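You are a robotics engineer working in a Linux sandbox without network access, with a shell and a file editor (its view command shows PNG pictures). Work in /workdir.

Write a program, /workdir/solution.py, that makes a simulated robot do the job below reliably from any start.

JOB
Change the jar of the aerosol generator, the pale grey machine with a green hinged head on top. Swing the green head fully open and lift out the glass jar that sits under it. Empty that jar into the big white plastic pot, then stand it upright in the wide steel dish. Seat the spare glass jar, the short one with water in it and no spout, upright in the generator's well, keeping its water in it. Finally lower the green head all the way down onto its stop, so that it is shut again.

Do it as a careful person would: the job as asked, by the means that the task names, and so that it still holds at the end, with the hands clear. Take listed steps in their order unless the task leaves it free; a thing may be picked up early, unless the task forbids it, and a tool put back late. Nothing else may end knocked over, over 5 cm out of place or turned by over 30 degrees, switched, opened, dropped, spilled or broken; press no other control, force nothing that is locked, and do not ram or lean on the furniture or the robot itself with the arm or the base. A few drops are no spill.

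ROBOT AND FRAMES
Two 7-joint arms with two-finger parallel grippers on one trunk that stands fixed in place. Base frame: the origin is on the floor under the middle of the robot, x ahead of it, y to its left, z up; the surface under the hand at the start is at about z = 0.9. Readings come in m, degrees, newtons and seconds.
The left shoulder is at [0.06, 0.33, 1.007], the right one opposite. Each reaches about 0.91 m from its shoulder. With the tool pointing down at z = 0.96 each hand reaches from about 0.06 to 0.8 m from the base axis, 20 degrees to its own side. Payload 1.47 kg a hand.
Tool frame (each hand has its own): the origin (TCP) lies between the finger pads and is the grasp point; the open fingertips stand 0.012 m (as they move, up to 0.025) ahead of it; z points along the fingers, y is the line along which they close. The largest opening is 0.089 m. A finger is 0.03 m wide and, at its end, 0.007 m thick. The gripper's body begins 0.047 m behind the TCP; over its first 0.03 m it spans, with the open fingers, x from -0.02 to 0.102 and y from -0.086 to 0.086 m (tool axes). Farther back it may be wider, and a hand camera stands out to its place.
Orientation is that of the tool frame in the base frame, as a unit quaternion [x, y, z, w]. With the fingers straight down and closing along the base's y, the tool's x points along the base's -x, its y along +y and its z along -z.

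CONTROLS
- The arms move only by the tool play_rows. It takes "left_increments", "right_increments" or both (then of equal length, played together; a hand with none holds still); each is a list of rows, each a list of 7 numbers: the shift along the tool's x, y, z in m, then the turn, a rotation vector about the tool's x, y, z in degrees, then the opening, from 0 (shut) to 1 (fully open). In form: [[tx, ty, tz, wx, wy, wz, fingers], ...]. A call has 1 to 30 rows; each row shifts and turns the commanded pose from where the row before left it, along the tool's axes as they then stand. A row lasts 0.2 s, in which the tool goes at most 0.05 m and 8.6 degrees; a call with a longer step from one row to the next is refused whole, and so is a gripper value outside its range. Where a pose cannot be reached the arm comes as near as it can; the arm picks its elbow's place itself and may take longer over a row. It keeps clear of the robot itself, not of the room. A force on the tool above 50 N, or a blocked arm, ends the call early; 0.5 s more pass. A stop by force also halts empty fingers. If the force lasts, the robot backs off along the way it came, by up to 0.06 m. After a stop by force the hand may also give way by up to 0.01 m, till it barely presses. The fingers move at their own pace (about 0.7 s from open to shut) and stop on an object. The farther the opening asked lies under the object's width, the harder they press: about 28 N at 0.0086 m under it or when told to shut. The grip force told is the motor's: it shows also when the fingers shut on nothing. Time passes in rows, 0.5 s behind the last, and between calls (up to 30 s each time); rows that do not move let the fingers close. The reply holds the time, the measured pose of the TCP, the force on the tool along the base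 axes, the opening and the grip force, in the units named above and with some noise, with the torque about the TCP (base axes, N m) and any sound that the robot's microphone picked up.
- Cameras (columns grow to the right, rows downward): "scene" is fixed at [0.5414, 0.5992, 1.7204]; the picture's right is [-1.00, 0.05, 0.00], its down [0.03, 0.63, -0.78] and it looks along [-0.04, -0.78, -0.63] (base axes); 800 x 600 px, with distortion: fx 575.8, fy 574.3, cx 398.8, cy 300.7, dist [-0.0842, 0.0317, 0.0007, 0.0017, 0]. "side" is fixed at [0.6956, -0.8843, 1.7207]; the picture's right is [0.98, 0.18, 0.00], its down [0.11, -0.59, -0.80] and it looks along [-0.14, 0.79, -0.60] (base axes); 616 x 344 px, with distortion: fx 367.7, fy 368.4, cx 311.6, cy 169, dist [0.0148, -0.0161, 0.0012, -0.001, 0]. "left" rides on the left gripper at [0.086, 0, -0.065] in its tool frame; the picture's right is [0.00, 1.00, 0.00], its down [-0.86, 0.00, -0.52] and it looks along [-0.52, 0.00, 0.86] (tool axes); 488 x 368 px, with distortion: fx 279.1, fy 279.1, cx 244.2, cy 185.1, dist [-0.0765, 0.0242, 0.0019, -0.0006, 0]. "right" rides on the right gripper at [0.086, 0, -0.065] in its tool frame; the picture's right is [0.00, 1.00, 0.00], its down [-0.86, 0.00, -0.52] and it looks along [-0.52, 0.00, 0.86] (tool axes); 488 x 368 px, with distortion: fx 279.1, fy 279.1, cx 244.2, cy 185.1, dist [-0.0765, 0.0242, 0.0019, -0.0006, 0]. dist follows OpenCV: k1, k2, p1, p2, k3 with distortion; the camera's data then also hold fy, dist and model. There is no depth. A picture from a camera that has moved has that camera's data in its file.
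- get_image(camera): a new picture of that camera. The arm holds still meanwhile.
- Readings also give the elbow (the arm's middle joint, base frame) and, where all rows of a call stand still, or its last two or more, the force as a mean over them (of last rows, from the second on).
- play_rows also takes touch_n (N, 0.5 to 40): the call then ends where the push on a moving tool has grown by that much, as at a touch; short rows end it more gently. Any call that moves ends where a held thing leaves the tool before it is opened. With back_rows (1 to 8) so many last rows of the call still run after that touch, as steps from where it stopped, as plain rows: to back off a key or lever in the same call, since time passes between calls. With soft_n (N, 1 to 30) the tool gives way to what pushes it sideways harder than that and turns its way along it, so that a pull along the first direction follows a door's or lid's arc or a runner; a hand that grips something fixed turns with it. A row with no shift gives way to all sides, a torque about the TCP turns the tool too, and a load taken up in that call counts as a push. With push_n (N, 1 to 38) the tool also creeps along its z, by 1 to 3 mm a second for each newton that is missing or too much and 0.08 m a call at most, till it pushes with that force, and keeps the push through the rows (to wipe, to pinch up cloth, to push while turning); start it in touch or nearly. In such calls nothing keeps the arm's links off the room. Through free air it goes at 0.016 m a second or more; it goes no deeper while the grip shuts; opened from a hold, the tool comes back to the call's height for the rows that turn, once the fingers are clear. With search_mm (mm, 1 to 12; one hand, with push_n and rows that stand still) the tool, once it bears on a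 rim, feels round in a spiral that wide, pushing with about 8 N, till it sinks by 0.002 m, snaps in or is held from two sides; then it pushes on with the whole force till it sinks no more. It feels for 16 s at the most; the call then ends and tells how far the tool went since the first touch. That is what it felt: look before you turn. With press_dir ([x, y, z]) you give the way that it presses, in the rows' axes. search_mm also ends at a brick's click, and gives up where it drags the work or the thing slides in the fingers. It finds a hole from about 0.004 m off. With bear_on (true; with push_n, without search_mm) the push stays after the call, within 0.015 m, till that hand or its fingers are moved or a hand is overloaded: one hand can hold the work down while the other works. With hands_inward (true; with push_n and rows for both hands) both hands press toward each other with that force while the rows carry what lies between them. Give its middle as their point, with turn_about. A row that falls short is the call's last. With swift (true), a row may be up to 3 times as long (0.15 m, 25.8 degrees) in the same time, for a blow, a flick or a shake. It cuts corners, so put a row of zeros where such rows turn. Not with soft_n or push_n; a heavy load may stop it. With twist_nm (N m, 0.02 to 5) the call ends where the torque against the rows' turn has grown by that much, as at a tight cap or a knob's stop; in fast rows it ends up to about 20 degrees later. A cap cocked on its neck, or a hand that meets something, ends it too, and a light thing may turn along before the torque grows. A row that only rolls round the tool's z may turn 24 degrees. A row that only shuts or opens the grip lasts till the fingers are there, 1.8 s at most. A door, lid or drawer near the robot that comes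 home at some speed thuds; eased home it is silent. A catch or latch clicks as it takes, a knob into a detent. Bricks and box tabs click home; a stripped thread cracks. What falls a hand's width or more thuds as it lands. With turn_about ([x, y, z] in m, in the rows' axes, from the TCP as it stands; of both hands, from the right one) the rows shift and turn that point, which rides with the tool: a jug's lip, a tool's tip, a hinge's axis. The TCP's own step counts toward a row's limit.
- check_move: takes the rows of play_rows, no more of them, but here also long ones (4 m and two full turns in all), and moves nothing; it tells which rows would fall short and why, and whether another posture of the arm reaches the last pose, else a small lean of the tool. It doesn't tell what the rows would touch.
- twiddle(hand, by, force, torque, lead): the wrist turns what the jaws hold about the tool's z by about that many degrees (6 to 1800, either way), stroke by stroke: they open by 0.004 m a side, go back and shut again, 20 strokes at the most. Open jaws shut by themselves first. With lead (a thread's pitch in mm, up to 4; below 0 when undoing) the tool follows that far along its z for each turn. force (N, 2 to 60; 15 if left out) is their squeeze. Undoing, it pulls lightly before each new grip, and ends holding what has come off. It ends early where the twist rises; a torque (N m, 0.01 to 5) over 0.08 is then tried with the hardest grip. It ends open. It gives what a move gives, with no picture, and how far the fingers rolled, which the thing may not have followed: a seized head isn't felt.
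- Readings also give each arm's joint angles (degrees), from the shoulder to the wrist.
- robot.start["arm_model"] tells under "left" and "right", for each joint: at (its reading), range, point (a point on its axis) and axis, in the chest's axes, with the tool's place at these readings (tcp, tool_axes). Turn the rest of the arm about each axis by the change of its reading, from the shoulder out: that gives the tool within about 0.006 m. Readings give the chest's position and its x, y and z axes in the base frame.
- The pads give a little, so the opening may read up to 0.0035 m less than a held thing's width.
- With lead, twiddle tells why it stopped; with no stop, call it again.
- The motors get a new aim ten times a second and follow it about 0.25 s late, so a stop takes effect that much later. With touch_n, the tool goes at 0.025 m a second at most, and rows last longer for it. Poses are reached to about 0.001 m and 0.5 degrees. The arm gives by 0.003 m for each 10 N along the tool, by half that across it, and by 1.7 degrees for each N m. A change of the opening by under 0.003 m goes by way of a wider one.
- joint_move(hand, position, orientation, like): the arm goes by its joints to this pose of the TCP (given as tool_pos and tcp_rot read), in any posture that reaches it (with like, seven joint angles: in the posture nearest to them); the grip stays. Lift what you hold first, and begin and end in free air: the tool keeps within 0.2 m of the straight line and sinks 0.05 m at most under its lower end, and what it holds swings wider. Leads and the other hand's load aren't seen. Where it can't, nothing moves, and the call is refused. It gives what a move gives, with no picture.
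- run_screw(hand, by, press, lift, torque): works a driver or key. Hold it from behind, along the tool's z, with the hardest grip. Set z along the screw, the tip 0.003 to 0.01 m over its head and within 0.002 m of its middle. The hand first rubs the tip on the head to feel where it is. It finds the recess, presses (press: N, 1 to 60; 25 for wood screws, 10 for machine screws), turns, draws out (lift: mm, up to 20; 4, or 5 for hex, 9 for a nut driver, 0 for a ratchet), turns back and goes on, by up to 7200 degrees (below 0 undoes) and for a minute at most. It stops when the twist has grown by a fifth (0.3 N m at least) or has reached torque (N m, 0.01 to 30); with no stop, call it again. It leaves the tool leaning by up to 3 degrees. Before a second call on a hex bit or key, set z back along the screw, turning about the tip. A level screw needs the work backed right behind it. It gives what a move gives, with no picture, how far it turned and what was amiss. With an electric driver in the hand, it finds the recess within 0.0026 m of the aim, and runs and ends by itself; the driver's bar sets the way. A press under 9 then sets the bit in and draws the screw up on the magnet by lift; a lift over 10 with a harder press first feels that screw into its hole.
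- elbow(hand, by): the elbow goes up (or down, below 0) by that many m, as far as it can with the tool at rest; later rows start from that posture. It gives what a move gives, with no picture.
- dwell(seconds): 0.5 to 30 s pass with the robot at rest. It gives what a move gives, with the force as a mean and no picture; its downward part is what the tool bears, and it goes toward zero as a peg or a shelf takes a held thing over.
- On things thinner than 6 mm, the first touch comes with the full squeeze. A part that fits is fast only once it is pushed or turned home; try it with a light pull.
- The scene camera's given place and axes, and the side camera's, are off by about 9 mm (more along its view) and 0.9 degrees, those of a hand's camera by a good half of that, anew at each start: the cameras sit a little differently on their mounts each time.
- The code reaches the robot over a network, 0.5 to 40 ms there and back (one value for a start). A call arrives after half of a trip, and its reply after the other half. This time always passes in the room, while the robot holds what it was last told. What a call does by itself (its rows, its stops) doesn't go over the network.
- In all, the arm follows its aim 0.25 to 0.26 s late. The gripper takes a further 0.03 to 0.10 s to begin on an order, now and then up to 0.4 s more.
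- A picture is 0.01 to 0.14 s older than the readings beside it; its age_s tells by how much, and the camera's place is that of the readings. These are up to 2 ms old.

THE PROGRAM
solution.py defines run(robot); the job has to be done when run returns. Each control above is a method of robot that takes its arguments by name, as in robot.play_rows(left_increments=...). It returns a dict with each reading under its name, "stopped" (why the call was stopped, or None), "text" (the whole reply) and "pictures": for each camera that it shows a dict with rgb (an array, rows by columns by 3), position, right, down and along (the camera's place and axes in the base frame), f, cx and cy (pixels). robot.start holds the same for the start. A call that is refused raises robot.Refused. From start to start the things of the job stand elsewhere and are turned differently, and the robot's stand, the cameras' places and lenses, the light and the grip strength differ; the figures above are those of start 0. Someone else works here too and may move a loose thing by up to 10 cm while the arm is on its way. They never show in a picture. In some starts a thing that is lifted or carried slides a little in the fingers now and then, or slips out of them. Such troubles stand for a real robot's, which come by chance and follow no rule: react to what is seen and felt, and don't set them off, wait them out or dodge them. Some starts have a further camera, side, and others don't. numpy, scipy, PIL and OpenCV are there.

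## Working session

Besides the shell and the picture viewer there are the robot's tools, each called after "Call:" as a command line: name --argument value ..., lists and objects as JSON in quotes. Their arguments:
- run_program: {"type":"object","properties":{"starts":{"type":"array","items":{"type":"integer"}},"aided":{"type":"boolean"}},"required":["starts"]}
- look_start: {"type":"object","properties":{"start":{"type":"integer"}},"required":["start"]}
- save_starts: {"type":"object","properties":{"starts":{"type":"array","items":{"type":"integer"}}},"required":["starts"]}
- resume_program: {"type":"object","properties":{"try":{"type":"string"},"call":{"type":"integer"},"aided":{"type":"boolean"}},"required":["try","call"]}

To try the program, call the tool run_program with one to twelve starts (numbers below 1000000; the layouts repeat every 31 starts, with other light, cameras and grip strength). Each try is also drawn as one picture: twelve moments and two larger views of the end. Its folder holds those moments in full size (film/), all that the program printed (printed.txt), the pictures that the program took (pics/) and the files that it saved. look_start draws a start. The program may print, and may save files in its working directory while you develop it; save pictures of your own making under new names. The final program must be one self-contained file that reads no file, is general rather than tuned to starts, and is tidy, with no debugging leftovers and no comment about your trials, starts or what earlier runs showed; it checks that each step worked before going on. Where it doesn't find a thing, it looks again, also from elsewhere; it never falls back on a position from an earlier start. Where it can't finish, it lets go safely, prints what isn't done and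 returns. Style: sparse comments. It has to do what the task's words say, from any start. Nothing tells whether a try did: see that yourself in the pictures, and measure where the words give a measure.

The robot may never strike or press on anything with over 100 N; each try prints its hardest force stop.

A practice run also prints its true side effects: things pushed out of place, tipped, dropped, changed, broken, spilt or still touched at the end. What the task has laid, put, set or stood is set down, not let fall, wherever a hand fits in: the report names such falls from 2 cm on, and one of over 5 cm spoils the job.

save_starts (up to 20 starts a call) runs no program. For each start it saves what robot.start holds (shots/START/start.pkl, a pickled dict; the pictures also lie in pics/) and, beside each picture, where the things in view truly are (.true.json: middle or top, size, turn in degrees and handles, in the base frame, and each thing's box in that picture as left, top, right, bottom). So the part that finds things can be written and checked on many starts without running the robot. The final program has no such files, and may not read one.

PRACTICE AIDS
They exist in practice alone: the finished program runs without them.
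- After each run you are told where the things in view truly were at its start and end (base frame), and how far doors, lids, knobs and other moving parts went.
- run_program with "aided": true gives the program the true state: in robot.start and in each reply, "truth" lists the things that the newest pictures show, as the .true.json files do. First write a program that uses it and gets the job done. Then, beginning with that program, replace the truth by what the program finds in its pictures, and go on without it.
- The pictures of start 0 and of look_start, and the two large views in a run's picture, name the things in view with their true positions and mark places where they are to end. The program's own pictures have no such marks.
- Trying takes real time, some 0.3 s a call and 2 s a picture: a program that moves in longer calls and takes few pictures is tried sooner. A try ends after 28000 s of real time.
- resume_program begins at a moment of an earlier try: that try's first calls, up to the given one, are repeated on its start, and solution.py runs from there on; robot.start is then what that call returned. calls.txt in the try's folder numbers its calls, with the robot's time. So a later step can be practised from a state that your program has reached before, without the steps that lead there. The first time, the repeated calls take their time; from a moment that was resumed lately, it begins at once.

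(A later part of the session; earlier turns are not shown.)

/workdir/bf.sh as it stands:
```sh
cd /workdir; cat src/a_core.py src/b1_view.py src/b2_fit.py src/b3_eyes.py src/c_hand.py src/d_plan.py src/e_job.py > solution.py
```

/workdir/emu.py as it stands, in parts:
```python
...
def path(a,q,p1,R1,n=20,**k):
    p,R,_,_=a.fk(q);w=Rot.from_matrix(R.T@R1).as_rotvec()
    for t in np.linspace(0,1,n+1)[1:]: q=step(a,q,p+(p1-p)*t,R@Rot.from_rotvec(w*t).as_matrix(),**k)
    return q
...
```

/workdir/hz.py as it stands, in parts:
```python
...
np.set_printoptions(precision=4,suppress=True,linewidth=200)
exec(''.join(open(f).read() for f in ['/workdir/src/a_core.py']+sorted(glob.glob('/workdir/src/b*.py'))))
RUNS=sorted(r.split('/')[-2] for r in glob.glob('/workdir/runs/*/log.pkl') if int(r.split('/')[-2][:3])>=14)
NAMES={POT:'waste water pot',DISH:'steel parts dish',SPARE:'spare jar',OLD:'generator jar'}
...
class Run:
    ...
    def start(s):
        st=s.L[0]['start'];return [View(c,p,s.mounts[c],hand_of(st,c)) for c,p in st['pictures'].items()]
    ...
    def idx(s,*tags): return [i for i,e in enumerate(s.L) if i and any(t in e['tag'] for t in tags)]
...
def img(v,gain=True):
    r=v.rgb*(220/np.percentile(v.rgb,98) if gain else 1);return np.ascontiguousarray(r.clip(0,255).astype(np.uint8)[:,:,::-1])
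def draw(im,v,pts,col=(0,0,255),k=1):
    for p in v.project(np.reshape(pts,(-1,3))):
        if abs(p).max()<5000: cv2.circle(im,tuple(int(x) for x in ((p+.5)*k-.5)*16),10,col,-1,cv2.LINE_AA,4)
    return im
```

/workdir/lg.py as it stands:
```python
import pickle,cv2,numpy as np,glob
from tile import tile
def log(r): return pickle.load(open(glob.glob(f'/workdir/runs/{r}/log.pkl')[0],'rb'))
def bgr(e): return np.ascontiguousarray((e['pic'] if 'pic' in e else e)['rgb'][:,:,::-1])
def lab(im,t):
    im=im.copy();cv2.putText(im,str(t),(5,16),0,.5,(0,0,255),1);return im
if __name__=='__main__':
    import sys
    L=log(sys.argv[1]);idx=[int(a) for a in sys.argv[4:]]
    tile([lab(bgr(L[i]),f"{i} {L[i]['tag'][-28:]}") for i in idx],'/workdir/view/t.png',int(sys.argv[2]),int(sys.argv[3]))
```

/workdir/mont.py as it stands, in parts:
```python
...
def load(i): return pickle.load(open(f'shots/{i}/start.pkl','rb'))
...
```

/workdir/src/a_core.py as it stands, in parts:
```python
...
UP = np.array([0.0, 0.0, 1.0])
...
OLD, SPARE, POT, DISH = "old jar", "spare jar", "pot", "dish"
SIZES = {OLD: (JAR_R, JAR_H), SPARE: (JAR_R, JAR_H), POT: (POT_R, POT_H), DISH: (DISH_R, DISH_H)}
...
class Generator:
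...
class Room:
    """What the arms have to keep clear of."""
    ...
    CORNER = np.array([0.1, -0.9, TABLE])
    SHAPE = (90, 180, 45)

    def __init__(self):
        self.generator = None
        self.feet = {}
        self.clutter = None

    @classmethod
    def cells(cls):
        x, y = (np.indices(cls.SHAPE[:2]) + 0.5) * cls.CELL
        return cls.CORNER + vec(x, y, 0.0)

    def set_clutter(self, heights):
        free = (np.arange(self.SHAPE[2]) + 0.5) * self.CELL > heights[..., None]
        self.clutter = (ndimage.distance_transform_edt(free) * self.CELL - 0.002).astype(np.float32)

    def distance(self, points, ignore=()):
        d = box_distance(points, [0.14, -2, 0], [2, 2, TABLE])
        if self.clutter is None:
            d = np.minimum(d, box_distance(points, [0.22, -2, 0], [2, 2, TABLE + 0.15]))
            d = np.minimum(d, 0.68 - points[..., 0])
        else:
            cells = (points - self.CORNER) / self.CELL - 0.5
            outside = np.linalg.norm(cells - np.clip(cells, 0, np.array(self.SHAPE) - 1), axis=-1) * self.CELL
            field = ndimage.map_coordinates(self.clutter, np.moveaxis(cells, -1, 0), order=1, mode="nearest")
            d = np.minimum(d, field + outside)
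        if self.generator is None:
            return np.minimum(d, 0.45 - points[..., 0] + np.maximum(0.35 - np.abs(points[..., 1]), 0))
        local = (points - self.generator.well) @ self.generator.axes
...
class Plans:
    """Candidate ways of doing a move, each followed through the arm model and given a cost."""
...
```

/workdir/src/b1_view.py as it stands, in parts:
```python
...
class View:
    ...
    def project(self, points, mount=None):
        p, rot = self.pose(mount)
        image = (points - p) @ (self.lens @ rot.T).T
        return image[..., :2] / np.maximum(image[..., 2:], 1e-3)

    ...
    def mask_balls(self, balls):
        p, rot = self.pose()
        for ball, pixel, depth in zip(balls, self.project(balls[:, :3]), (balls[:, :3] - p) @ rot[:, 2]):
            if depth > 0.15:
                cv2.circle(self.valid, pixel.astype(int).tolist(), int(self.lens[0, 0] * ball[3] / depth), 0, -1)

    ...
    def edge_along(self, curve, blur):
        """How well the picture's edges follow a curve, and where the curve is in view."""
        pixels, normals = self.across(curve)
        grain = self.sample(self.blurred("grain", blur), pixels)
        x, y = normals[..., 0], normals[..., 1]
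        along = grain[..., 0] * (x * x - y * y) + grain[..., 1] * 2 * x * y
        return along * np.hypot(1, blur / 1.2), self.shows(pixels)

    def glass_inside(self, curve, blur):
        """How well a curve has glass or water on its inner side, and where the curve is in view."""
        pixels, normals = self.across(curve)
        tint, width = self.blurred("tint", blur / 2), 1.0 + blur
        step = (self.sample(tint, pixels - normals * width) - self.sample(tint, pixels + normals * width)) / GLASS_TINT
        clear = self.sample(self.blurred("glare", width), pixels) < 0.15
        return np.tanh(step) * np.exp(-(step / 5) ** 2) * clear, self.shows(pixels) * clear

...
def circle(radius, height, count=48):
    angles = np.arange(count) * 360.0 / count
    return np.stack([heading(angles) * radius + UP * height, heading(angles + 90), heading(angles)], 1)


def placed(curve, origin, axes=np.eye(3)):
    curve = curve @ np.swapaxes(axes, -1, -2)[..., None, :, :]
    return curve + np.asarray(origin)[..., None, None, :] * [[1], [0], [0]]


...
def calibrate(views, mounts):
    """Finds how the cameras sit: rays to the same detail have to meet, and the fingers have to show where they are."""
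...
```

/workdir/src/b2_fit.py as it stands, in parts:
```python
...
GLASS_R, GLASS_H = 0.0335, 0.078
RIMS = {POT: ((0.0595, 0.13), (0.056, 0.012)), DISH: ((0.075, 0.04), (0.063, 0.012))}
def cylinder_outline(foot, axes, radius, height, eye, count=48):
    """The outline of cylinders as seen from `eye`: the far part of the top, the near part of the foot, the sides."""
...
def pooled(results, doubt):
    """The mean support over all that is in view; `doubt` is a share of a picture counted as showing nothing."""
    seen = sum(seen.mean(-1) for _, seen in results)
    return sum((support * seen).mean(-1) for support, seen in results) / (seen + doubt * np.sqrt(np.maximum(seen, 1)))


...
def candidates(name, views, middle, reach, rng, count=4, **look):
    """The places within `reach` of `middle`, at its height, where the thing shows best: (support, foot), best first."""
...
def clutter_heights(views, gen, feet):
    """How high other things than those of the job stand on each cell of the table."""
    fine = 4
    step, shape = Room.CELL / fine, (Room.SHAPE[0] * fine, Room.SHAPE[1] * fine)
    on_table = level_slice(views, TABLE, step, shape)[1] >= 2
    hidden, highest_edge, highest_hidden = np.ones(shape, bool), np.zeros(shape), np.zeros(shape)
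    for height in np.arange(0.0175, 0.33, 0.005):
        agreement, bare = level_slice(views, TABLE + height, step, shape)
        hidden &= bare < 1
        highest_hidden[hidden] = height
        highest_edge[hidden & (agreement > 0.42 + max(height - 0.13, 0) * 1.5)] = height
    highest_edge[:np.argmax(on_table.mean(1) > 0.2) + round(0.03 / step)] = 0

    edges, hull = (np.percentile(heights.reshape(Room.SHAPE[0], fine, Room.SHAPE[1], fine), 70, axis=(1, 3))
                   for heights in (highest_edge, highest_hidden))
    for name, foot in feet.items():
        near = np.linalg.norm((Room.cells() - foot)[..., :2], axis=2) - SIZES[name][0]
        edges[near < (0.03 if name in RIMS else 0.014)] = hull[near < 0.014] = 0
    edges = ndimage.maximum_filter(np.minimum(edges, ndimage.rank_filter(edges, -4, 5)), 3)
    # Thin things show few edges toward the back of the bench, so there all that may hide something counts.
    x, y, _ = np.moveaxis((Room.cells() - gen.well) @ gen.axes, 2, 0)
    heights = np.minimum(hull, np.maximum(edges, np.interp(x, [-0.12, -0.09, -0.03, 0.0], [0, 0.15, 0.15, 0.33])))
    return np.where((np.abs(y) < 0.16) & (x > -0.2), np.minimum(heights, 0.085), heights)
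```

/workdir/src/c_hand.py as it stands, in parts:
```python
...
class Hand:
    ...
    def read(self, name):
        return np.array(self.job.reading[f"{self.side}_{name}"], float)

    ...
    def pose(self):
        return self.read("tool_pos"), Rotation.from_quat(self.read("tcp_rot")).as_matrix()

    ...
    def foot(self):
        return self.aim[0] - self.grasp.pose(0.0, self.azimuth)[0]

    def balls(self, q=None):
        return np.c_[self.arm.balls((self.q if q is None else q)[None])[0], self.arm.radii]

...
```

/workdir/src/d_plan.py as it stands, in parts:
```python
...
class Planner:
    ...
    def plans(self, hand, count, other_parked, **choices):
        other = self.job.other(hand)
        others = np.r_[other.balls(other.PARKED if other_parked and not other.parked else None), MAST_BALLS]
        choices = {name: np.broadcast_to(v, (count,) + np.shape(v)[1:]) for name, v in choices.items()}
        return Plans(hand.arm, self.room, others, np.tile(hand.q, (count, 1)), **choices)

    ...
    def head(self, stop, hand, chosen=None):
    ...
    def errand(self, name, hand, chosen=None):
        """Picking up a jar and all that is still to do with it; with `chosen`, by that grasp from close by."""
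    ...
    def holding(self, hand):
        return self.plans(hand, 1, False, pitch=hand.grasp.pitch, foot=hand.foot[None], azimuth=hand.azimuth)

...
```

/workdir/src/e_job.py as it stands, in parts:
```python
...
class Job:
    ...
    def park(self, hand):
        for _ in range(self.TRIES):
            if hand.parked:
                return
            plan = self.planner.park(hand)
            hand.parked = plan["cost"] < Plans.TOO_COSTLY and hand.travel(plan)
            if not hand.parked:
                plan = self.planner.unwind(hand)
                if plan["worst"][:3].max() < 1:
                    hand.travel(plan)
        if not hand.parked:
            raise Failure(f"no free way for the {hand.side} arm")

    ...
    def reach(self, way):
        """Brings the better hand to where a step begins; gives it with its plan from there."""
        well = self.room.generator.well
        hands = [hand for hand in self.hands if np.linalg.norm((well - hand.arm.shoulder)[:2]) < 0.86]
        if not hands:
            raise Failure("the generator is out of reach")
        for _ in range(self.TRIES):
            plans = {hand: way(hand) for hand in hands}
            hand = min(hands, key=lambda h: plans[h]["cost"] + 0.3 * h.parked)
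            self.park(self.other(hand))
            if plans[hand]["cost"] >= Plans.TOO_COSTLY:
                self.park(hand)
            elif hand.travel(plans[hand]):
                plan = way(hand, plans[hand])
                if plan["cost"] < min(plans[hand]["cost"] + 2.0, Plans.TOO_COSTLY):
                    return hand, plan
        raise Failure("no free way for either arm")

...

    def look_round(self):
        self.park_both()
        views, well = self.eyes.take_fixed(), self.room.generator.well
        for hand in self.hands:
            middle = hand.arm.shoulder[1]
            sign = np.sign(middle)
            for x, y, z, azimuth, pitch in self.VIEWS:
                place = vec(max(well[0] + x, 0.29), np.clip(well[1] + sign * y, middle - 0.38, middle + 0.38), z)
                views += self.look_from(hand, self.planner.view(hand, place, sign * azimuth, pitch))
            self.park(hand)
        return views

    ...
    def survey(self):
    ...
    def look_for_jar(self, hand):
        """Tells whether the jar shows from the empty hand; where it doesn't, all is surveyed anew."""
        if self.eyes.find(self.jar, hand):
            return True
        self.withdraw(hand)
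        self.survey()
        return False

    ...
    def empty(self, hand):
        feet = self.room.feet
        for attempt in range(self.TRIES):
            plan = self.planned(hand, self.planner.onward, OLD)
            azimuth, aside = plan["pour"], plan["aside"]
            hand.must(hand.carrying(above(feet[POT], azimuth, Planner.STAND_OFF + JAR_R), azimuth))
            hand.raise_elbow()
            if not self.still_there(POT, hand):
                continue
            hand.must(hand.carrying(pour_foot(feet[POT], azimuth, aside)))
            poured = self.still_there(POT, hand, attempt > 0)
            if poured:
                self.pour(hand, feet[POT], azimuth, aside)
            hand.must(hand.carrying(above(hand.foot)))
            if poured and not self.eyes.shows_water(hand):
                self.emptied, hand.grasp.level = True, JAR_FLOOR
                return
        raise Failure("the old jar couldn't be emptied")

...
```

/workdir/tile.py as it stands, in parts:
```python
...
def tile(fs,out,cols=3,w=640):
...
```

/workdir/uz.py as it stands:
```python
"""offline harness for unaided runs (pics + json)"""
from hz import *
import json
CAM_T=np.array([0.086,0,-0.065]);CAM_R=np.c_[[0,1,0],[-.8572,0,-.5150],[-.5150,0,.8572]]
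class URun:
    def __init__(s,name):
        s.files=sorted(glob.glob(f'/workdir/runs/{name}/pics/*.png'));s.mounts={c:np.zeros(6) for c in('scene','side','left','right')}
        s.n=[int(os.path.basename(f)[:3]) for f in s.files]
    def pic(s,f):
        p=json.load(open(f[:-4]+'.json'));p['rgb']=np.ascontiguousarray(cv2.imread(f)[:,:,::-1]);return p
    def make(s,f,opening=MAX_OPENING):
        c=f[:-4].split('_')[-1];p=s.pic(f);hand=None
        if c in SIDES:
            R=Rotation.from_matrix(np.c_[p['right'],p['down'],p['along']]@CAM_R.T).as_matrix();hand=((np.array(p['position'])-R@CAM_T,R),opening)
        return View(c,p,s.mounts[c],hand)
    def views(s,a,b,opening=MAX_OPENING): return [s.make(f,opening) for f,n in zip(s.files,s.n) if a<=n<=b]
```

View /workdir/runs/041_start1021/film.png

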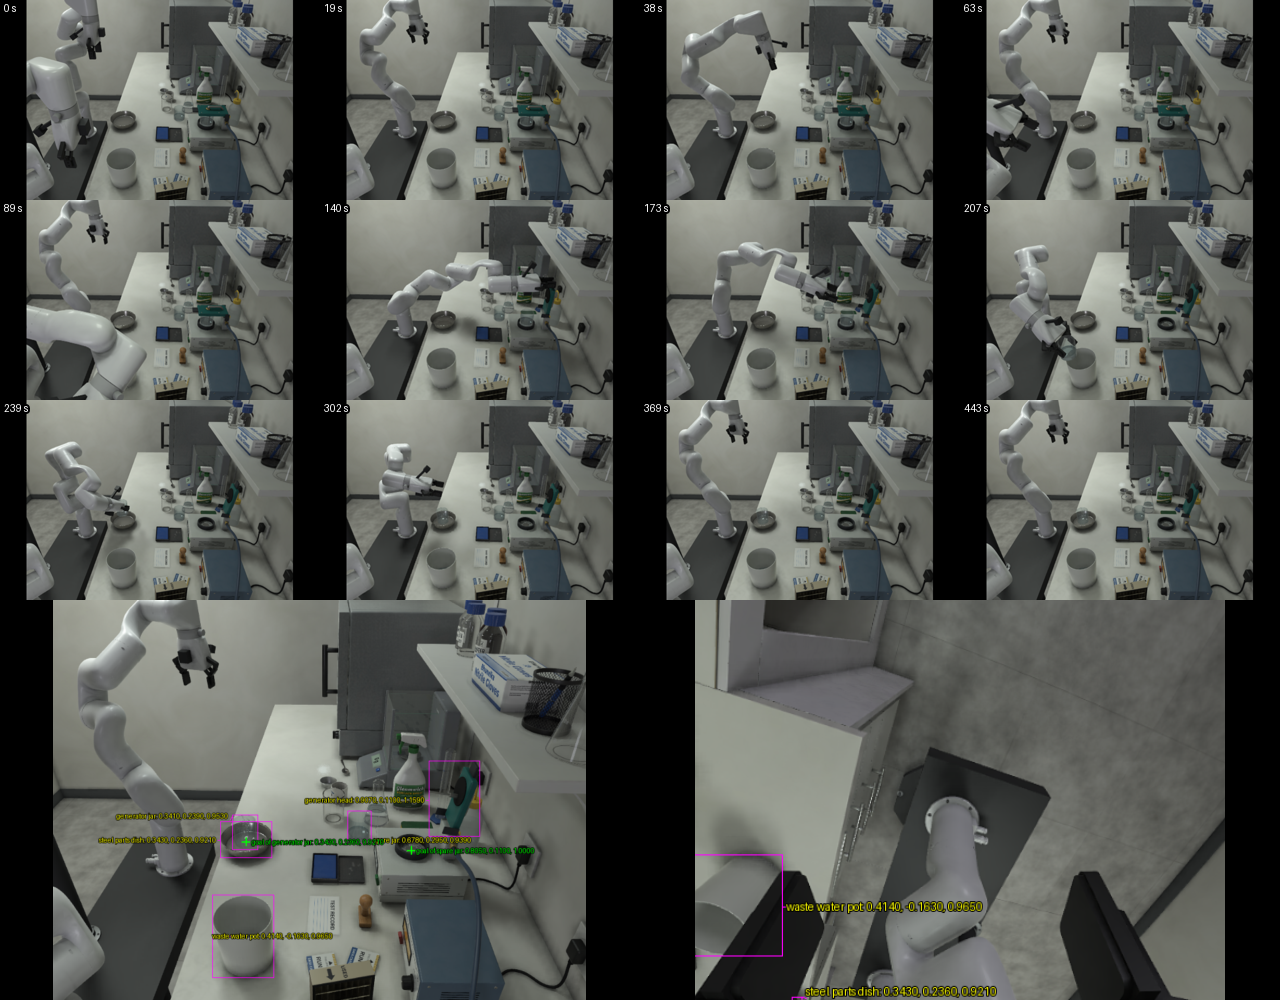

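```bash
cd /workdir && cat > t_1021.py <<'E'
from uz import *
exec(open('src/c_hand.py').read()+open('src/d_plan.py').read()+open('src/e_job.py').read())
class Rb: pass
U=URun('041_start1021');R=Run('039_start246')
f='runs/041_start1021/m.pkl'
sv=U.views(12,67);st=U.views(0,0)
if os.path.exists(f):
    for c,m in pickle.load(open(f,'rb')).items(): U.mounts[c][:]=m
else:
    calibrate(sv+st,U.mounts);pickle.dump(U.mounts,open(f,'wb'))
rb=Rb();rb.start=R.L[0]['start'];j=Job(rb);j.reading=dict(rb.start);room=j.room;room.generator=g=Generator(R.W,0,100)
for h in j.hands:
    j.reading[h.side+'_joint angles']=np.degrees(h.PARKED);p,rot=h.arm.pose(h.PARKED[None]);h.aim=p[0],rot[0];h.parked=True
F={n:R.foot(1,n) for n in NAMES};ims=[]
def mask(V):
    for v in V:
        for h in j.hands:
            if h.side!=v.camera: v.mask_balls(h.balls())
    return V
sets={'246':R.survey(),'1021a':mask(sv),'1021b':mask(U.views(162,211)),'1021c':mask(U.views(216,264))}
if __name__=='__main__':
  for name,V in sets.items():
    print(name,'found',[(round(float(s),2),((q-F[SPARE])*1e3).round(1)) for s,q in candidates(SPARE,V,F[SPARE],(.12,.12),j.rng,2)])
    room.feet=dict(F);room.feet[OLD]=F[DISH]+UP*.014
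    h=clutter_heights(V,g,room.feet);room.set_clutter(h);j.emptied=True
    b=j.planner.errand(SPARE,j.hands[0]);print('   ',round(b['cost'],1),b['worst'].round(2),round(b['pick']),round(b['pitch']))
    col=cv2.applyColorMap((h/.3*255).clip(0,255).astype(np.uint8),cv2.COLORMAP_TURBO);col[h==0]=0;k=10;col=cv2.resize(col,None,fx=k,fy=k,interpolation=0)
    for n,f in room.feet.items(): cv2.circle(col,(int((f[1]+.9)*100*k),int((f[0]-.1)*100*k)),int(SIZES[n][0]*100*k),(255,255,255),1)
    ims.append(lab(col[30*k:80*k,90*k:150*k][::-1,::-1].copy(),name))
  tile(ims,'view/t.png',2,600)
E
timeout 560 python t_1021.py
```

```text
246 found [(0.65, array([2.1, 0.1, 0. ])), (0.27, array([-109.7, -124.4,    0. ]))]
    0.5 [0.3 0.  0.  0. ] 34 28
1021a found [(0.67, array([-0.2,  0.8,  0. ])), (0.27, array([-111.5, -131.4,    0. ]))]
    12.6 [1.05 0.   0.   0.  ] 23 31
1021b found [(0.67, array([-0.4,  0.8,  0. ])), (0.25, array([-111.6, -131.6,    0. ]))]
    12.6 [1.06 0.   0.   0.  ] 23 34
1021c found [(0.67, array([-0.7,  0.7,  0. ])), (0.26, array([-111.6, -132.1,    0. ]))]
    12.7 [1.06 0.   0.   0.  ] 23 32
```

View /workdir/view/t.png

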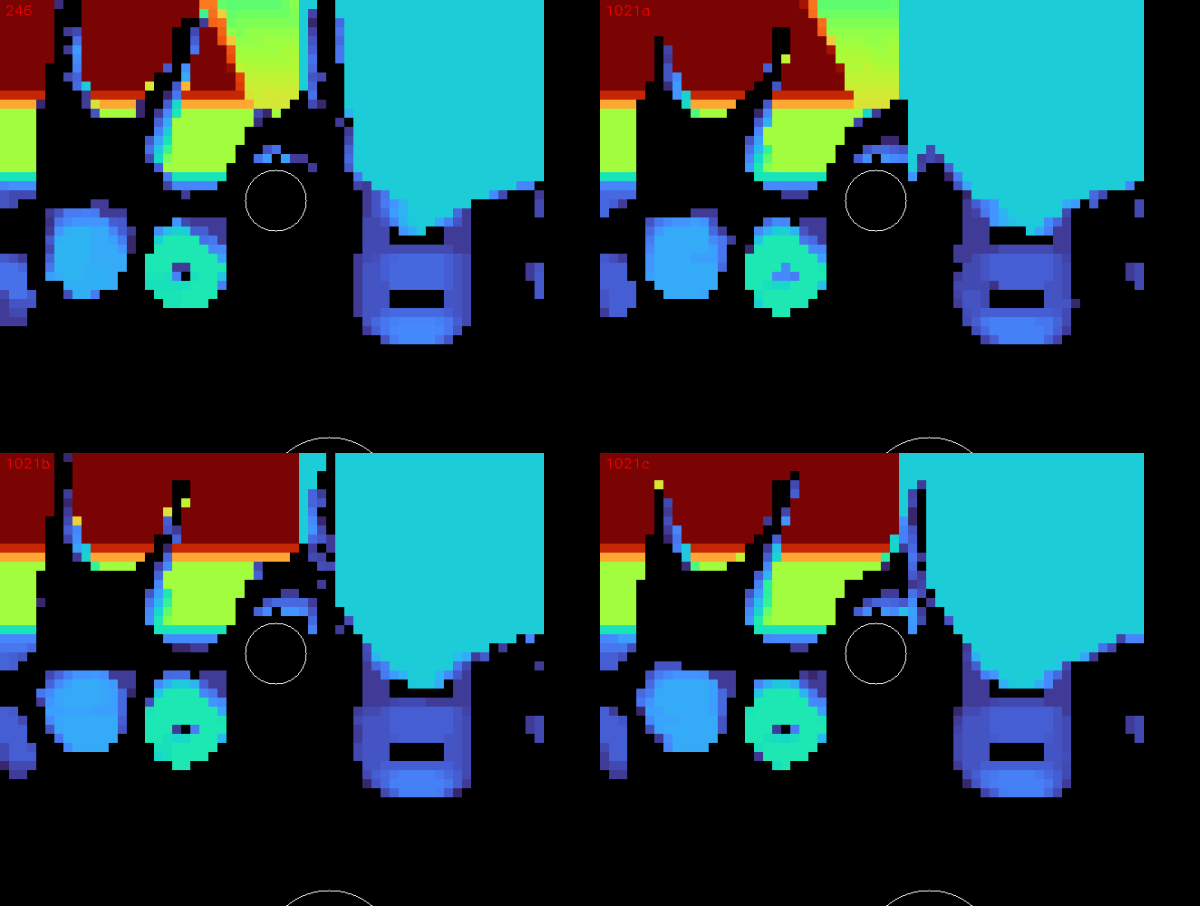

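```bash
cd /workdir; python - <<'E'
p='src/b2_fit.py';s=open(p).read()
old=s[s.index("    for name, foot in feet.items():\n        near"):]
new='''    # Thin things show few edges toward the back of the bench, so there all that may hide something counts,
    # except right beside the things of the job, which hide the bench themselves.
    x, y, _ = np.moveaxis((Room.cells() - gen.well) @ gen.axes, 2, 0)
    unseen = np.interp(x, [-0.12, -0.09, -0.03, 0.0], [0, 0.15, 0.15, 0.33])
    for name, foot in feet.items():
        near = np.linalg.norm((Room.cells() - foot)[..., :2], axis=2) - SIZES[name][0]
        edges[near < (0.03 if name in RIMS else 0.014)] = hull[near < 0.014] = unseen[near < 0.035] = 0
    edges = ndimage.maximum_filter(np.minimum(edges, ndimage.rank_filter(edges, -4, 5)), 3)
    heights = np.minimum(hull, np.maximum(edges, unseen))
    return np.where((np.abs(y) < 0.16) & (x > -0.2), np.minimum(heights, 0.085), heights)
'''
open(p,'w').write(s.replace(old,new))
E
timeout 560 python t_1021.py
```

```text
246 found [(0.65, array([2.1, 0.1, 0. ])), (0.27, array([-109.7, -124.4,    0. ]))]
    0.5 [0.3 0.  0.  0. ] 34 28
1021a found [(0.67, array([-0.2,  0.8,  0. ])), (0.27, array([-111.5, -131.4,    0. ]))]
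    1.0 [0.46 0.   0.   0.  ] 31 28
1021b found [(0.67, array([-0.4,  0.8,  0. ])), (0.25, array([-111.6, -131.6,    0. ]))]
    1.6 [0.6 0.  0.  0. ] 31 32
1021c found [(0.67, array([-0.7,  0.7,  0. ])), (0.26, array([-111.6, -132.1,    0. ]))]
    1.5 [0.6 0.  0.  0. ] 30 31
```

View /workdir/view/t.png

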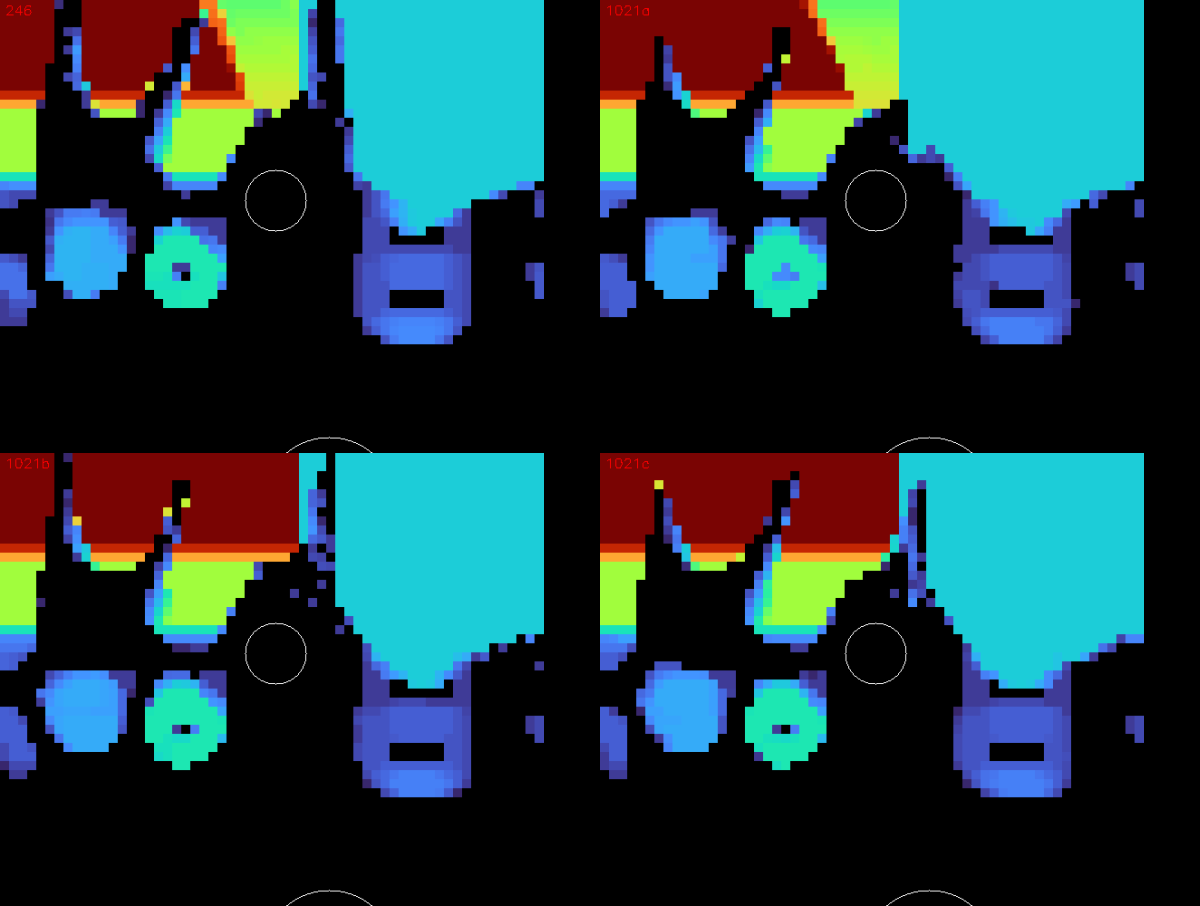

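```bash
cd /workdir && cat > t_pm.py <<'E'
"""planner margins on real clutter maps: python t_pm.py part nparts"""
from hz import *
cv2.setNumThreads(1)
exec(open('src/c_hand.py').read()+open('src/d_plan.py').read()+open('src/e_job.py').read())
class Eyes:
    def __init__(s,j): pass
class Rb: pass
part,parts=int(sys.argv[1]),int(sys.argv[2]);out=[]
for r in [r for r in RUNS if int(r[:3])>=22 and r[:3] not in('032','040')][::-1][part::parts]:
    R=Run(r);rb=Rb();rb.start=R.L[0]['start'];j=Job(rb);j.reading=dict(rb.start);room=j.room;room.generator=g=Generator(R.W,0)
    for h in j.hands:
        j.reading[h.side+'_joint angles']=np.degrees(h.PARKED);p,rot=h.arm.pose(h.PARKED[None]);h.aim=p[0],rot[0];h.parked=True
    hands=[h for h in j.hands if np.linalg.norm((R.W-h.arm.shoulder)[:2])<.86]
    room.feet={n:R.foot(1,n) for n in NAMES};V=R.survey()+[v for v in R.start() if v.hand]
    H=clutter_heights(V,g,room.feet);np.save(f'runs/{r}/heights.npy',H);room.set_clutter(H);del V
    best=lambda f:min((f(h) for h in hands),key=lambda b:b['cost'])
    B=[best(lambda h:j.planner.head(100.,h))];g.angle=100
    B.append(best(lambda h:j.planner.errand(OLD,h)));room.feet[OLD]=room.feet[DISH]+UP*.014;j.emptied=True
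    B.append(best(lambda h:j.planner.errand(SPARE,h)))
    out.append((r,int(r.split('start')[1])%31,[(b['cost'],*b['worst']) for b in B]));pickle.dump(out,open(f'view/pm_{part}.pkl','wb'))
E
cat > t_pm2.py <<'E'
import pickle,glob,numpy as np
D=sum((pickle.load(open(f,'rb')) for f in glob.glob('view/pm_*.pkl')),[]);print(len(D))
for k,n in enumerate(('head','old','spare')):
    a=np.array([d[2][k] for d in D]);print(n,'cost med %.1f'%np.median(a[:,0]),'| worst:',[(D[i][0][4:],D[i][1],a[i].round(2).tolist()) for i in np.argsort(-a[:,1:4].max(1))[:5]])
E
(OMP_NUM_THREADS=1 OPENBLAS_NUM_THREADS=1 python t_pm.py 0 2 & OMP_NUM_THREADS=1 OPENBLAS_NUM_THREADS=1 python t_pm.py 1 2; wait); python t_pm2.py
```

```text
Still running in the background as job /tmp/bash_jobs.1000/44e9ba386f16 (pid 12291).
```

```bash
cd /workdir && ls runs/041_start1018/pics/*.png | xargs -n1 basename | sed 's/.png//' | tr '\n' ' '; echo; grep -n -E "get_image|dwell" runs/041_start1018/calls.txt | awk '{printf "%s%s ",$1,substr($4,1,1)}' | sed 's/[0-9]*://g'
```

```text
000_left 000_right 000_scene 000_side 013_scene 014_side 020_left 026_left 032_left 038_left 050_right 056_right 062_right 068_right 080_right 082_right 103_right 110_right 113_right 116_right 118_right 121_right 124_right 125_scene 126_side 128_right 129_scene 130_side 138_right 139_right 143_right 144_scene 145_side 148_right 149_scene 150_side 156_right 163_scene 164_side 169_left 175_left 180_left 186_left 196_right 201_right 207_right 212_right 224_right 226_right 229_right 231_right 234_right 237_right 238_right 240_right 246_right 253_right 255_right 275_right 
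9g 10g 15g 20g 25g 30g 39g 44g 49g 54g 63g 65g 78d 82g 88g 90g 93g 95g 97g 100g 101g 102g 104g 105g 106g 110d 113g 114g 117g 118g 119g 122g 123g 124g 127d 130g 136g 137g 142g 147g 152g 157g 166g 171g 176g 181g 191g 193g 196g 198g 200g 203g 204g 206g 209d 212g 218g 220g 235d 239g 
```

```bash
cd /workdir && cat > t_1018.py <<'E'
from uz import *
U=URun('041_start1018');calibrate(U.views(13,68)+U.views(0,0),U.mounts);rng=np.random.default_rng(0)
v=U.views(156,156)[0];f=np.array([.378,-.125,.914])
print(candidates(OLD,[v],f,(.004,.004),rng,1,water=None))
print(candidates(OLD,U.views(163,212),f,(.04,.04),rng,1,water=None))
im=img(v,False);draw(im,v,cylinder_outline(f,np.eye(3),GLASS_R,GLASS_H,v.pose()[0])[:,0])
tile([im],'view/t.png',1,640)
E
timeout 500 python t_1018.py
```

```text
[(np.float64(0.2376191922136255), array([ 0.3806, -0.1262,  0.914 ]))]
[(np.float64(0.3316437370633425), array([ 0.378 , -0.1222,  0.914 ]))]
```

View /workdir/view/t.png

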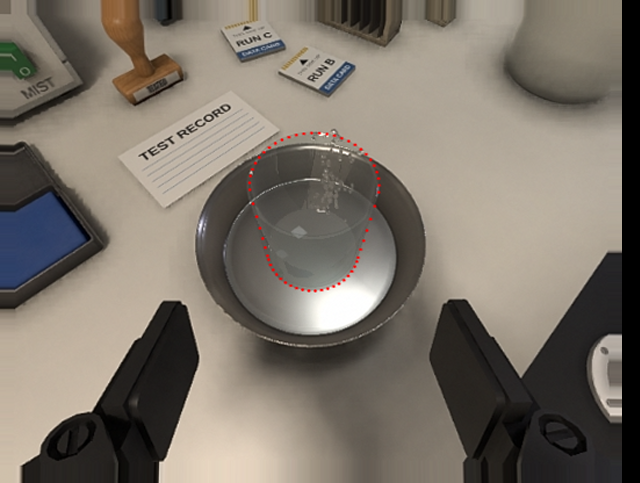

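```bash
cd /workdir
cat /tmp/bash_jobs.1000/44e9ba386f16/rc 2>/dev/null; cat /tmp/bash_jobs.1000/44e9ba386f16/stderr | tail -3; python t_pm2.py; pgrep -fa t_pm.py
```

```text
0
85
head cost med 0.2 | worst: [('start1005', 13, [0.37, 0.23, 0.08, 0.0, 0.02]), ('start1005', 13, [0.37, 0.23, 0.08, 0.0, 0.02]), ('start230', 13, [0.37, 0.23, 0.08, 0.0, 0.02]), ('start106', 13, [0.36, 0.22, 0.08, 0.0, 0.02]), ('start6', 6, [0.19, 0.0, 0.18, 0.0, 0.04])]
old cost med 0.2 | worst: [('start128', 4, [1.94, 0.0, 0.75, 0.51, 0.06]), ('start221', 4, [1.83, 0.0, 0.57, 0.66, 0.0]), ('start4', 4, [1.58, 0.0, 0.55, 0.58, 0.0]), ('start125', 1, [0.86, 0.0, 0.22, 0.48, 0.0]), ('start230', 13, [0.46, 0.09, 0.15, 0.25, 0.0])]
spare cost med 0.1 | worst: [('start8', 8, [3.67, 0.93, 0.0, 0.12, 0.0]), ('start25', 25, [1.95, 0.64, 0.0, 0.27, 0.0]), ('start240', 23, [1.05, 0.05, 0.62, 0.22, 0.0]), ('start23', 23, [1.05, 0.04, 0.62, 0.22, 0.0]), ('start54', 23, [1.05, 0.04, 0.62, 0.22, 0.0])]
```

```bash
cd /workdir && python - <<'E'
from hz import *
D=sum((pickle.load(open(f,'rb')) for f in glob.glob('view/pm_*.pkl')),[]);ims=[]
for d in sorted(D,key=lambda d:d[1]):
    if d[1] in(8,25) or d[2][2][1]>.25: print(d[0],d[1],np.round(d[2][2],2))
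for d in sorted(D,key=lambda d:-d[2][2][1])[:2]+[d for d in D if d[1]==8][:1]:
    R=Run(d[0]);h=np.load(f'runs/{d[0]}/heights.npy');k=10
    col=cv2.applyColorMap((h/.3*255).clip(0,255).astype(np.uint8),cv2.COLORMAP_TURBO);col[h==0]=0;col=cv2.resize(col,None,fx=k,fy=k,interpolation=0)
    for n in NAMES: f=R.foot(1,n);cv2.circle(col,(int((f[1]+.9)*100*k),int((f[0]-.1)*100*k)),int(SIZES[n][0]*100*k),(255,255,255),1)
    f=R.foot(1,SPARE);print(d[0],f,R.W);i,jj=max(int((f[0]-.1)*100)-22,0),int((f[1]+.9)*100)-22
    ims.append(lab(col[i*k:(i+44)*k,jj*k:(jj+44)*k][::-1,::-1].copy(),d[0]))
    V=[v for v in R.survey() if v.hand];v=min(V,key=lambda v:np.linalg.norm(v.project(f)-[268,180]));ims.append(cv2.resize(img(v),(440,440*416//536)))
tile(ims[::2]+ims[1::2],'view/t.png',3,440)
E
```

```text
029_start132 8 [0.17 0.   0.01 0.   0.  ]
025_start101 8 [0.17 0.   0.01 0.   0.  ]
022_start8 8 [0.18 0.05 0.   0.   0.  ]
035_start225 8 [0.2  0.08 0.   0.   0.  ]
023_start8 8 [3.67 0.93 0.   0.12 0.  ]
033_start211 25 [1.35 0.51 0.18 0.16 0.  ]
037_start242 25 [0.53 0.24 0.   0.27 0.  ]
023_start25 25 [1.95 0.64 0.   0.27 0.  ]
039_start246 29 [0.67 0.36 0.   0.   0.  ]
033_start215 29 [0.81 0.4  0.   0.   0.  ]
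023_start8 [0.535 0.117 0.9  ] [ 0.705 -0.04   1.   ]
023_start25 [0.542 0.295 0.9  ] [0.755 0.16  1.   ]
029_start132 [0.535 0.117 0.9  ] [ 0.705 -0.04   1.   ]
```

View /workdir/view/t.png

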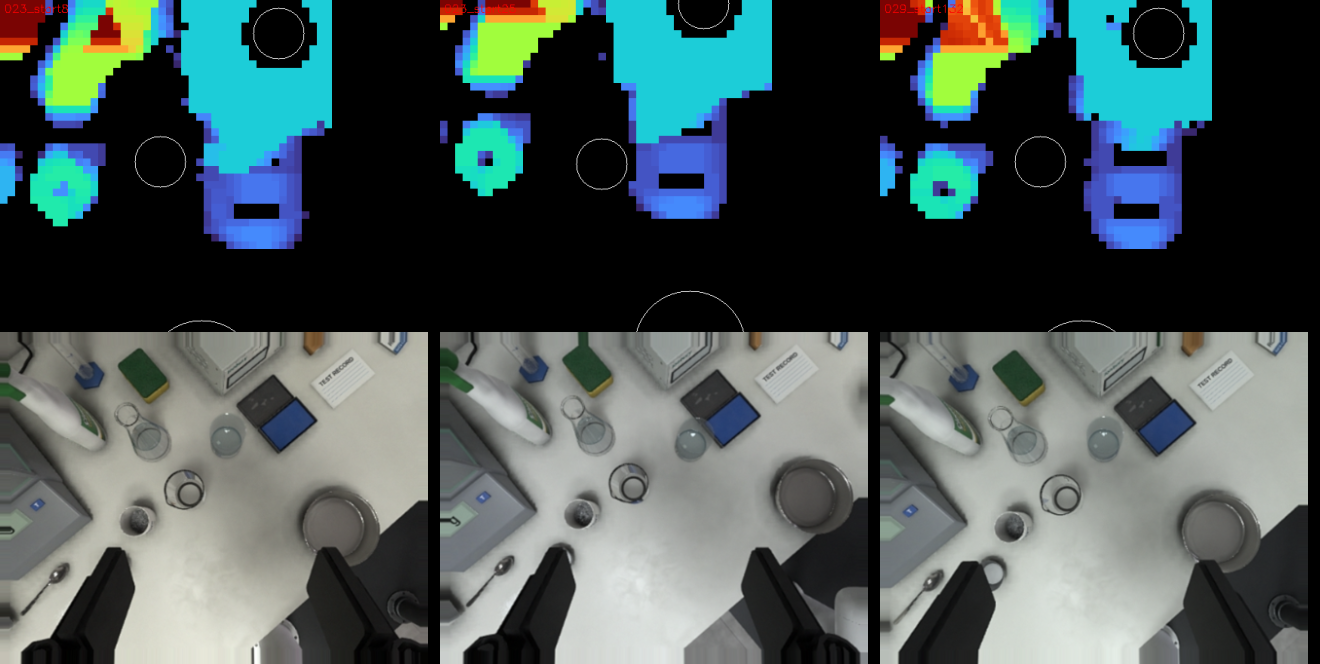

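```bash
cd /workdir && python - <<'E'
def sub(p,old,new):
    s=open(p).read();assert s.count(old)==1,(p,old);open(p,'w').write(s.replace(old,new))
sub('src/a_core.py',"""        self.clutter = None

""","""        self.heights = self.clutter = None

""")
sub('src/a_core.py',"""    def set_clutter(self, heights):
        free = (np.arange(self.SHAPE[2]) + 0.5) * self.CELL > heights[..., None]
        self.clutter = (ndimage.distance_transform_edt(free) * self.CELL - 0.002).astype(np.float32)
""","""    @classmethod
    def gaps(cls, name, foot):
        return np.linalg.norm((cls.cells() - foot)[..., :2], axis=2) - SIZES[name][0]

    def set_clutter(self, heights):
        self.heights = heights
        free = (np.arange(self.SHAPE[2]) + 0.5) * self.CELL > heights[..., None]
        self.clutter = (ndimage.distance_transform_edt(free) * self.CELL - 0.002).astype(np.float32)

    def trim_clutter(self):
        \"\"\"Clutter is mapped wider than it is; this takes a cell off it close round the things of the job.\"\"\"
        near = np.min([self.gaps(*thing) for thing in self.feet.items()], 0) < 0.06
        self.set_clutter(np.where(near, ndimage.minimum_filter(self.heights, 3), self.heights))
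""")
sub('src/b2_fit.py',"near = np.linalg.norm((Room.cells() - foot)[..., :2], axis=2) - SIZES[name][0]","near = Room.gaps(name, foot)")
sub('src/e_job.py',"""            if plans[hand]["cost"] >= Plans.TOO_COSTLY:
                self.park(hand)
""","""            if plans[hand]["cost"] >= Plans.TOO_COSTLY:
                if hand.parked:
                    self.room.trim_clutter()
                self.park(hand)
""")
sub('src/e_job.py',"""        for _ in range(self.TRIES):
            plan = way(self.planner.holding(hand), *arguments)
            if plan["cost"] < Plans.TOO_COSTLY:
                return plan
""","""        for attempt in range(self.TRIES):
            if attempt >= 2:
                self.room.trim_clutter()
            plan = way(self.planner.holding(hand), *arguments)
            if plan["cost"] < Plans.TOO_COSTLY:
                return plan
""")
E
cat > t_trim.py <<'E'
from hz import *
exec(open('src/c_hand.py').read()+open('src/d_plan.py').read()+open('src/e_job.py').read())
class Eyes:
    def __init__(s,j): pass
class Rb: pass
for r in ('023_start8','023_start25','033_start215'):
    R=Run(r);rb=Rb();rb.start=R.L[0]['start'];j=Job(rb);j.reading=dict(rb.start);room=j.room;room.generator=g=Generator(R.W,0,100)
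    for h in j.hands:
        j.reading[h.side+'_joint angles']=np.degrees(h.PARKED);p,rot=h.arm.pose(h.PARKED[None]);h.aim=p[0],rot[0];h.parked=True
    room.feet={n:R.foot(1,n) for n in NAMES};room.feet[OLD]=room.feet[DISH]+UP*.014;j.emptied=True
    H=np.load(f'runs/{r}/heights.npy')
    for fat in (1,3):
        room.set_clutter(ndimage.maximum_filter(H,fat));o=[]
        for k in range(3):
            b=j.planner.errand(SPARE,j.hands[0]);o.append('%.1f (%.2f, az %d)'%(b['cost'],b['worst'][0],b['pick']));room.trim_clutter()
        print(r,'fattened' if fat>1 else '',o)
E
cat > t_dry.py <<'E'
"""dry jar in the dish: score variants"""
from uz import *
cv2.setNumThreads(1)
W=[0,0]
def support(name, views, feet, slack, axes=np.eye(3), water=None):
    count = 24 if slack > 0.003 else 48
    results = []
    for view in views:
        eye = view.pose()[0]
        pixels = slack * view.lens[0, 0] / np.median(np.linalg.norm(feet + UP * 0.04 - eye, axis=-1))
        blur = float(np.clip(np.round(pixels * 2) / 2, 1.0, 8.0))
        c=cylinder_outline(feet, axes, GLASS_R, GLASS_H, eye, count);s,seen=view.glass_inside(c, blur)
        s=s+W[0]*view.edge_along(c,blur)[0]
        if W[1]: e,n=view.edge_along(placed(circle(GLASS_R,GLASS_H,count),feet,axes),blur);s=s+W[1]*(e*n).mean(-1,keepdims=True)
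        results.append((s,seen))
    return pooled(results, 0.25)
import hz;hz.support=support
VAR=[(0,0),(.5,0),(1,0),(0,1),(.5,.5)];rng=np.random.default_rng(0);out=[]
def cases():
    U=URun('041_start1018');calibrate(U.views(13,68)+U.views(0,0),U.mounts);f=np.array([.378,-.125,.914])
    yield '1018',U.views(156,156),f,'close'
    yield '1018',U.views(163,212),f,'survey'
    yield '1018',U.views(13,68),f,'absent'
    for r in [r for r in RUNS if int(r[:3])>=22 and r[:3] not in('032','040')]:
        R=Run(r);ii=[i for i in R.idx('handle.look_for_jar.find') if R.L[i]['emptied'] and R.L[i]['jar']==OLD and .91<R.foot(i,OLD)[2]<.92]
        if not ii: continue
        f=R.foot(ii[0],OLD);yield r,[R.view(ii[0])],f,'close'
        later=[i for i in R.idx('look_round') if i>ii[0]][:10]
        if later: yield r,[R.view(i) for i in later],f,'survey'
        yield r,[R.view(i) for i in R.idx('look_round')[:10]],f,'absent'
for r,V,f,kind in cases():
    for w in VAR:
        W[:]=w;a,p=candidates(OLD,V,f,(.004,.004),rng,1)[0]
        b=max([s for s,q in candidates(OLD,V,f,(.12,.12),rng) if np.linalg.norm(q-f)>.012]+[0]) if kind=='close' else 0
        out.append((r,kind,w,a,b,np.linalg.norm(p-f)*1e3))
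pickle.dump(out,open('view/dry.pkl','wb'));S={}
for o in out: S.setdefault(o[1:3],[]).append(o)
for k,v in sorted(S.items()):
    a=np.array([x[3:] for x in v]);print(k,len(v),'score min %.2f p5 %.2f med %.2f max %.2f | false max %.2f p90 %.2f | margin min %.2f | err max %.1f'%(a[:,0].min(),np.percentile(a[:,0],5),np.median(a[:,0]),a[:,0].max(),a[:,1].max(),np.percentile(a[:,1],90),(a[:,0]-a[:,1]).min(),a[:,2].max()))
E
export OMP_NUM_THREADS=1 OPENBLAS_NUM_THREADS=1; (python t_trim.py > view/trim.txt 2>&1 & timeout 570 python t_dry.py; wait); cat view/trim.txt
```

```text
('absent', (0, 0)) 85 score min -0.05 p5 -0.03 med 0.04 max 0.19 | false max 0.00 p90 0.00 | margin min -0.05 | err max 26.8
('absent', (0, 1)) 85 score min -0.03 p5 -0.01 med 0.06 max 0.23 | false max 0.00 p90 0.00 | margin min -0.03 | err max 28.2
('absent', (0.5, 0)) 85 score min -0.05 p5 -0.01 med 0.07 max 0.25 | false max 0.00 p90 0.00 | margin min -0.05 | err max 31.5
('absent', (0.5, 0.5)) 85 score min -0.02 p5 0.00 med 0.07 max 0.24 | false max 0.00 p90 0.00 | margin min -0.02 | err max 24.9
('absent', (1, 0)) 85 score min -0.01 p5 0.01 med 0.09 max 0.27 | false max 0.00 p90 0.00 | margin min -0.01 | err max 31.9
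('close', (0, 0)) 85 score min 0.24 p5 0.42 med 0.58 max 0.63 | false max 0.33 p90 0.29 | margin min -0.02 | err max 4.0
('close', (0, 1)) 85 score min 0.36 p5 0.55 med 0.74 max 0.86 | false max 0.58 p90 0.41 | margin min 0.01 | err max 3.5
('close', (0.5, 0)) 85 score min 0.31 p5 0.53 med 0.69 max 0.79 | false max 0.46 p90 0.39 | margin min 0.01 | err max 3.8
('close', (0.5, 0.5)) 85 score min 0.39 p5 0.59 med 0.77 max 0.91 | false max 0.57 p90 0.44 | margin min 0.05 | err max 3.2
('close', (1, 0)) 85 score min 0.43 p5 0.63 med 0.81 max 0.96 | false max 0.58 p90 0.49 | margin min 0.04 | err max 3.7
('survey', (0, 0)) 6 score min 0.33 p5 0.37 med 0.59 max 0.63 | false max 0.00 p90 0.00 | margin min 0.33 | err max 2.9
('survey', (0, 1)) 6 score min 0.44 p5 0.48 med 0.69 max 0.71 | false max 0.00 p90 0.00 | margin min 0.44 | err max 1.8
('survey', (0.5, 0)) 6 score min 0.43 p5 0.46 med 0.69 max 0.75 | false max 0.00 p90 0.00 | margin min 0.43 | err max 1.8
('survey', (0.5, 0.5)) 6 score min 0.49 p5 0.52 med 0.74 max 0.78 | false max 0.00 p90 0.00 | margin min 0.49 | err max 1.7
('survey', (1, 0)) 6 score min 0.53 p5 0.56 med 0.80 max 0.86 | false max 0.00 p90 0.00 | margin min 0.53 | err max 1.9
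023_start8  ['3.6 (0.90, az -1)', '0.9 (0.43, az 7)', '0.5 (0.24, az 14)']
023_start8 fattened ['17.2 (1.49, az -1)', '3.9 (0.96, az 1)', '1.7 (0.58, az 7)']
023_start25  ['2.0 (0.62, az -15)', '0.7 (0.37, az 25)', '0.2 (0.06, az 32)']
023_start25 fattened ['3.0 (0.71, az -16)', '2.3 (0.67, az -16)', '0.8 (0.42, az 29)']
033_start215  ['0.6 (0.32, az 34)', '0.5 (0.29, az 33)', '0.7 (0.35, az 34)']
033_start215 fattened ['3.9 (0.96, az 33)', '3.6 (0.93, az 32)', '3.6 (0.93, az 31)']
```

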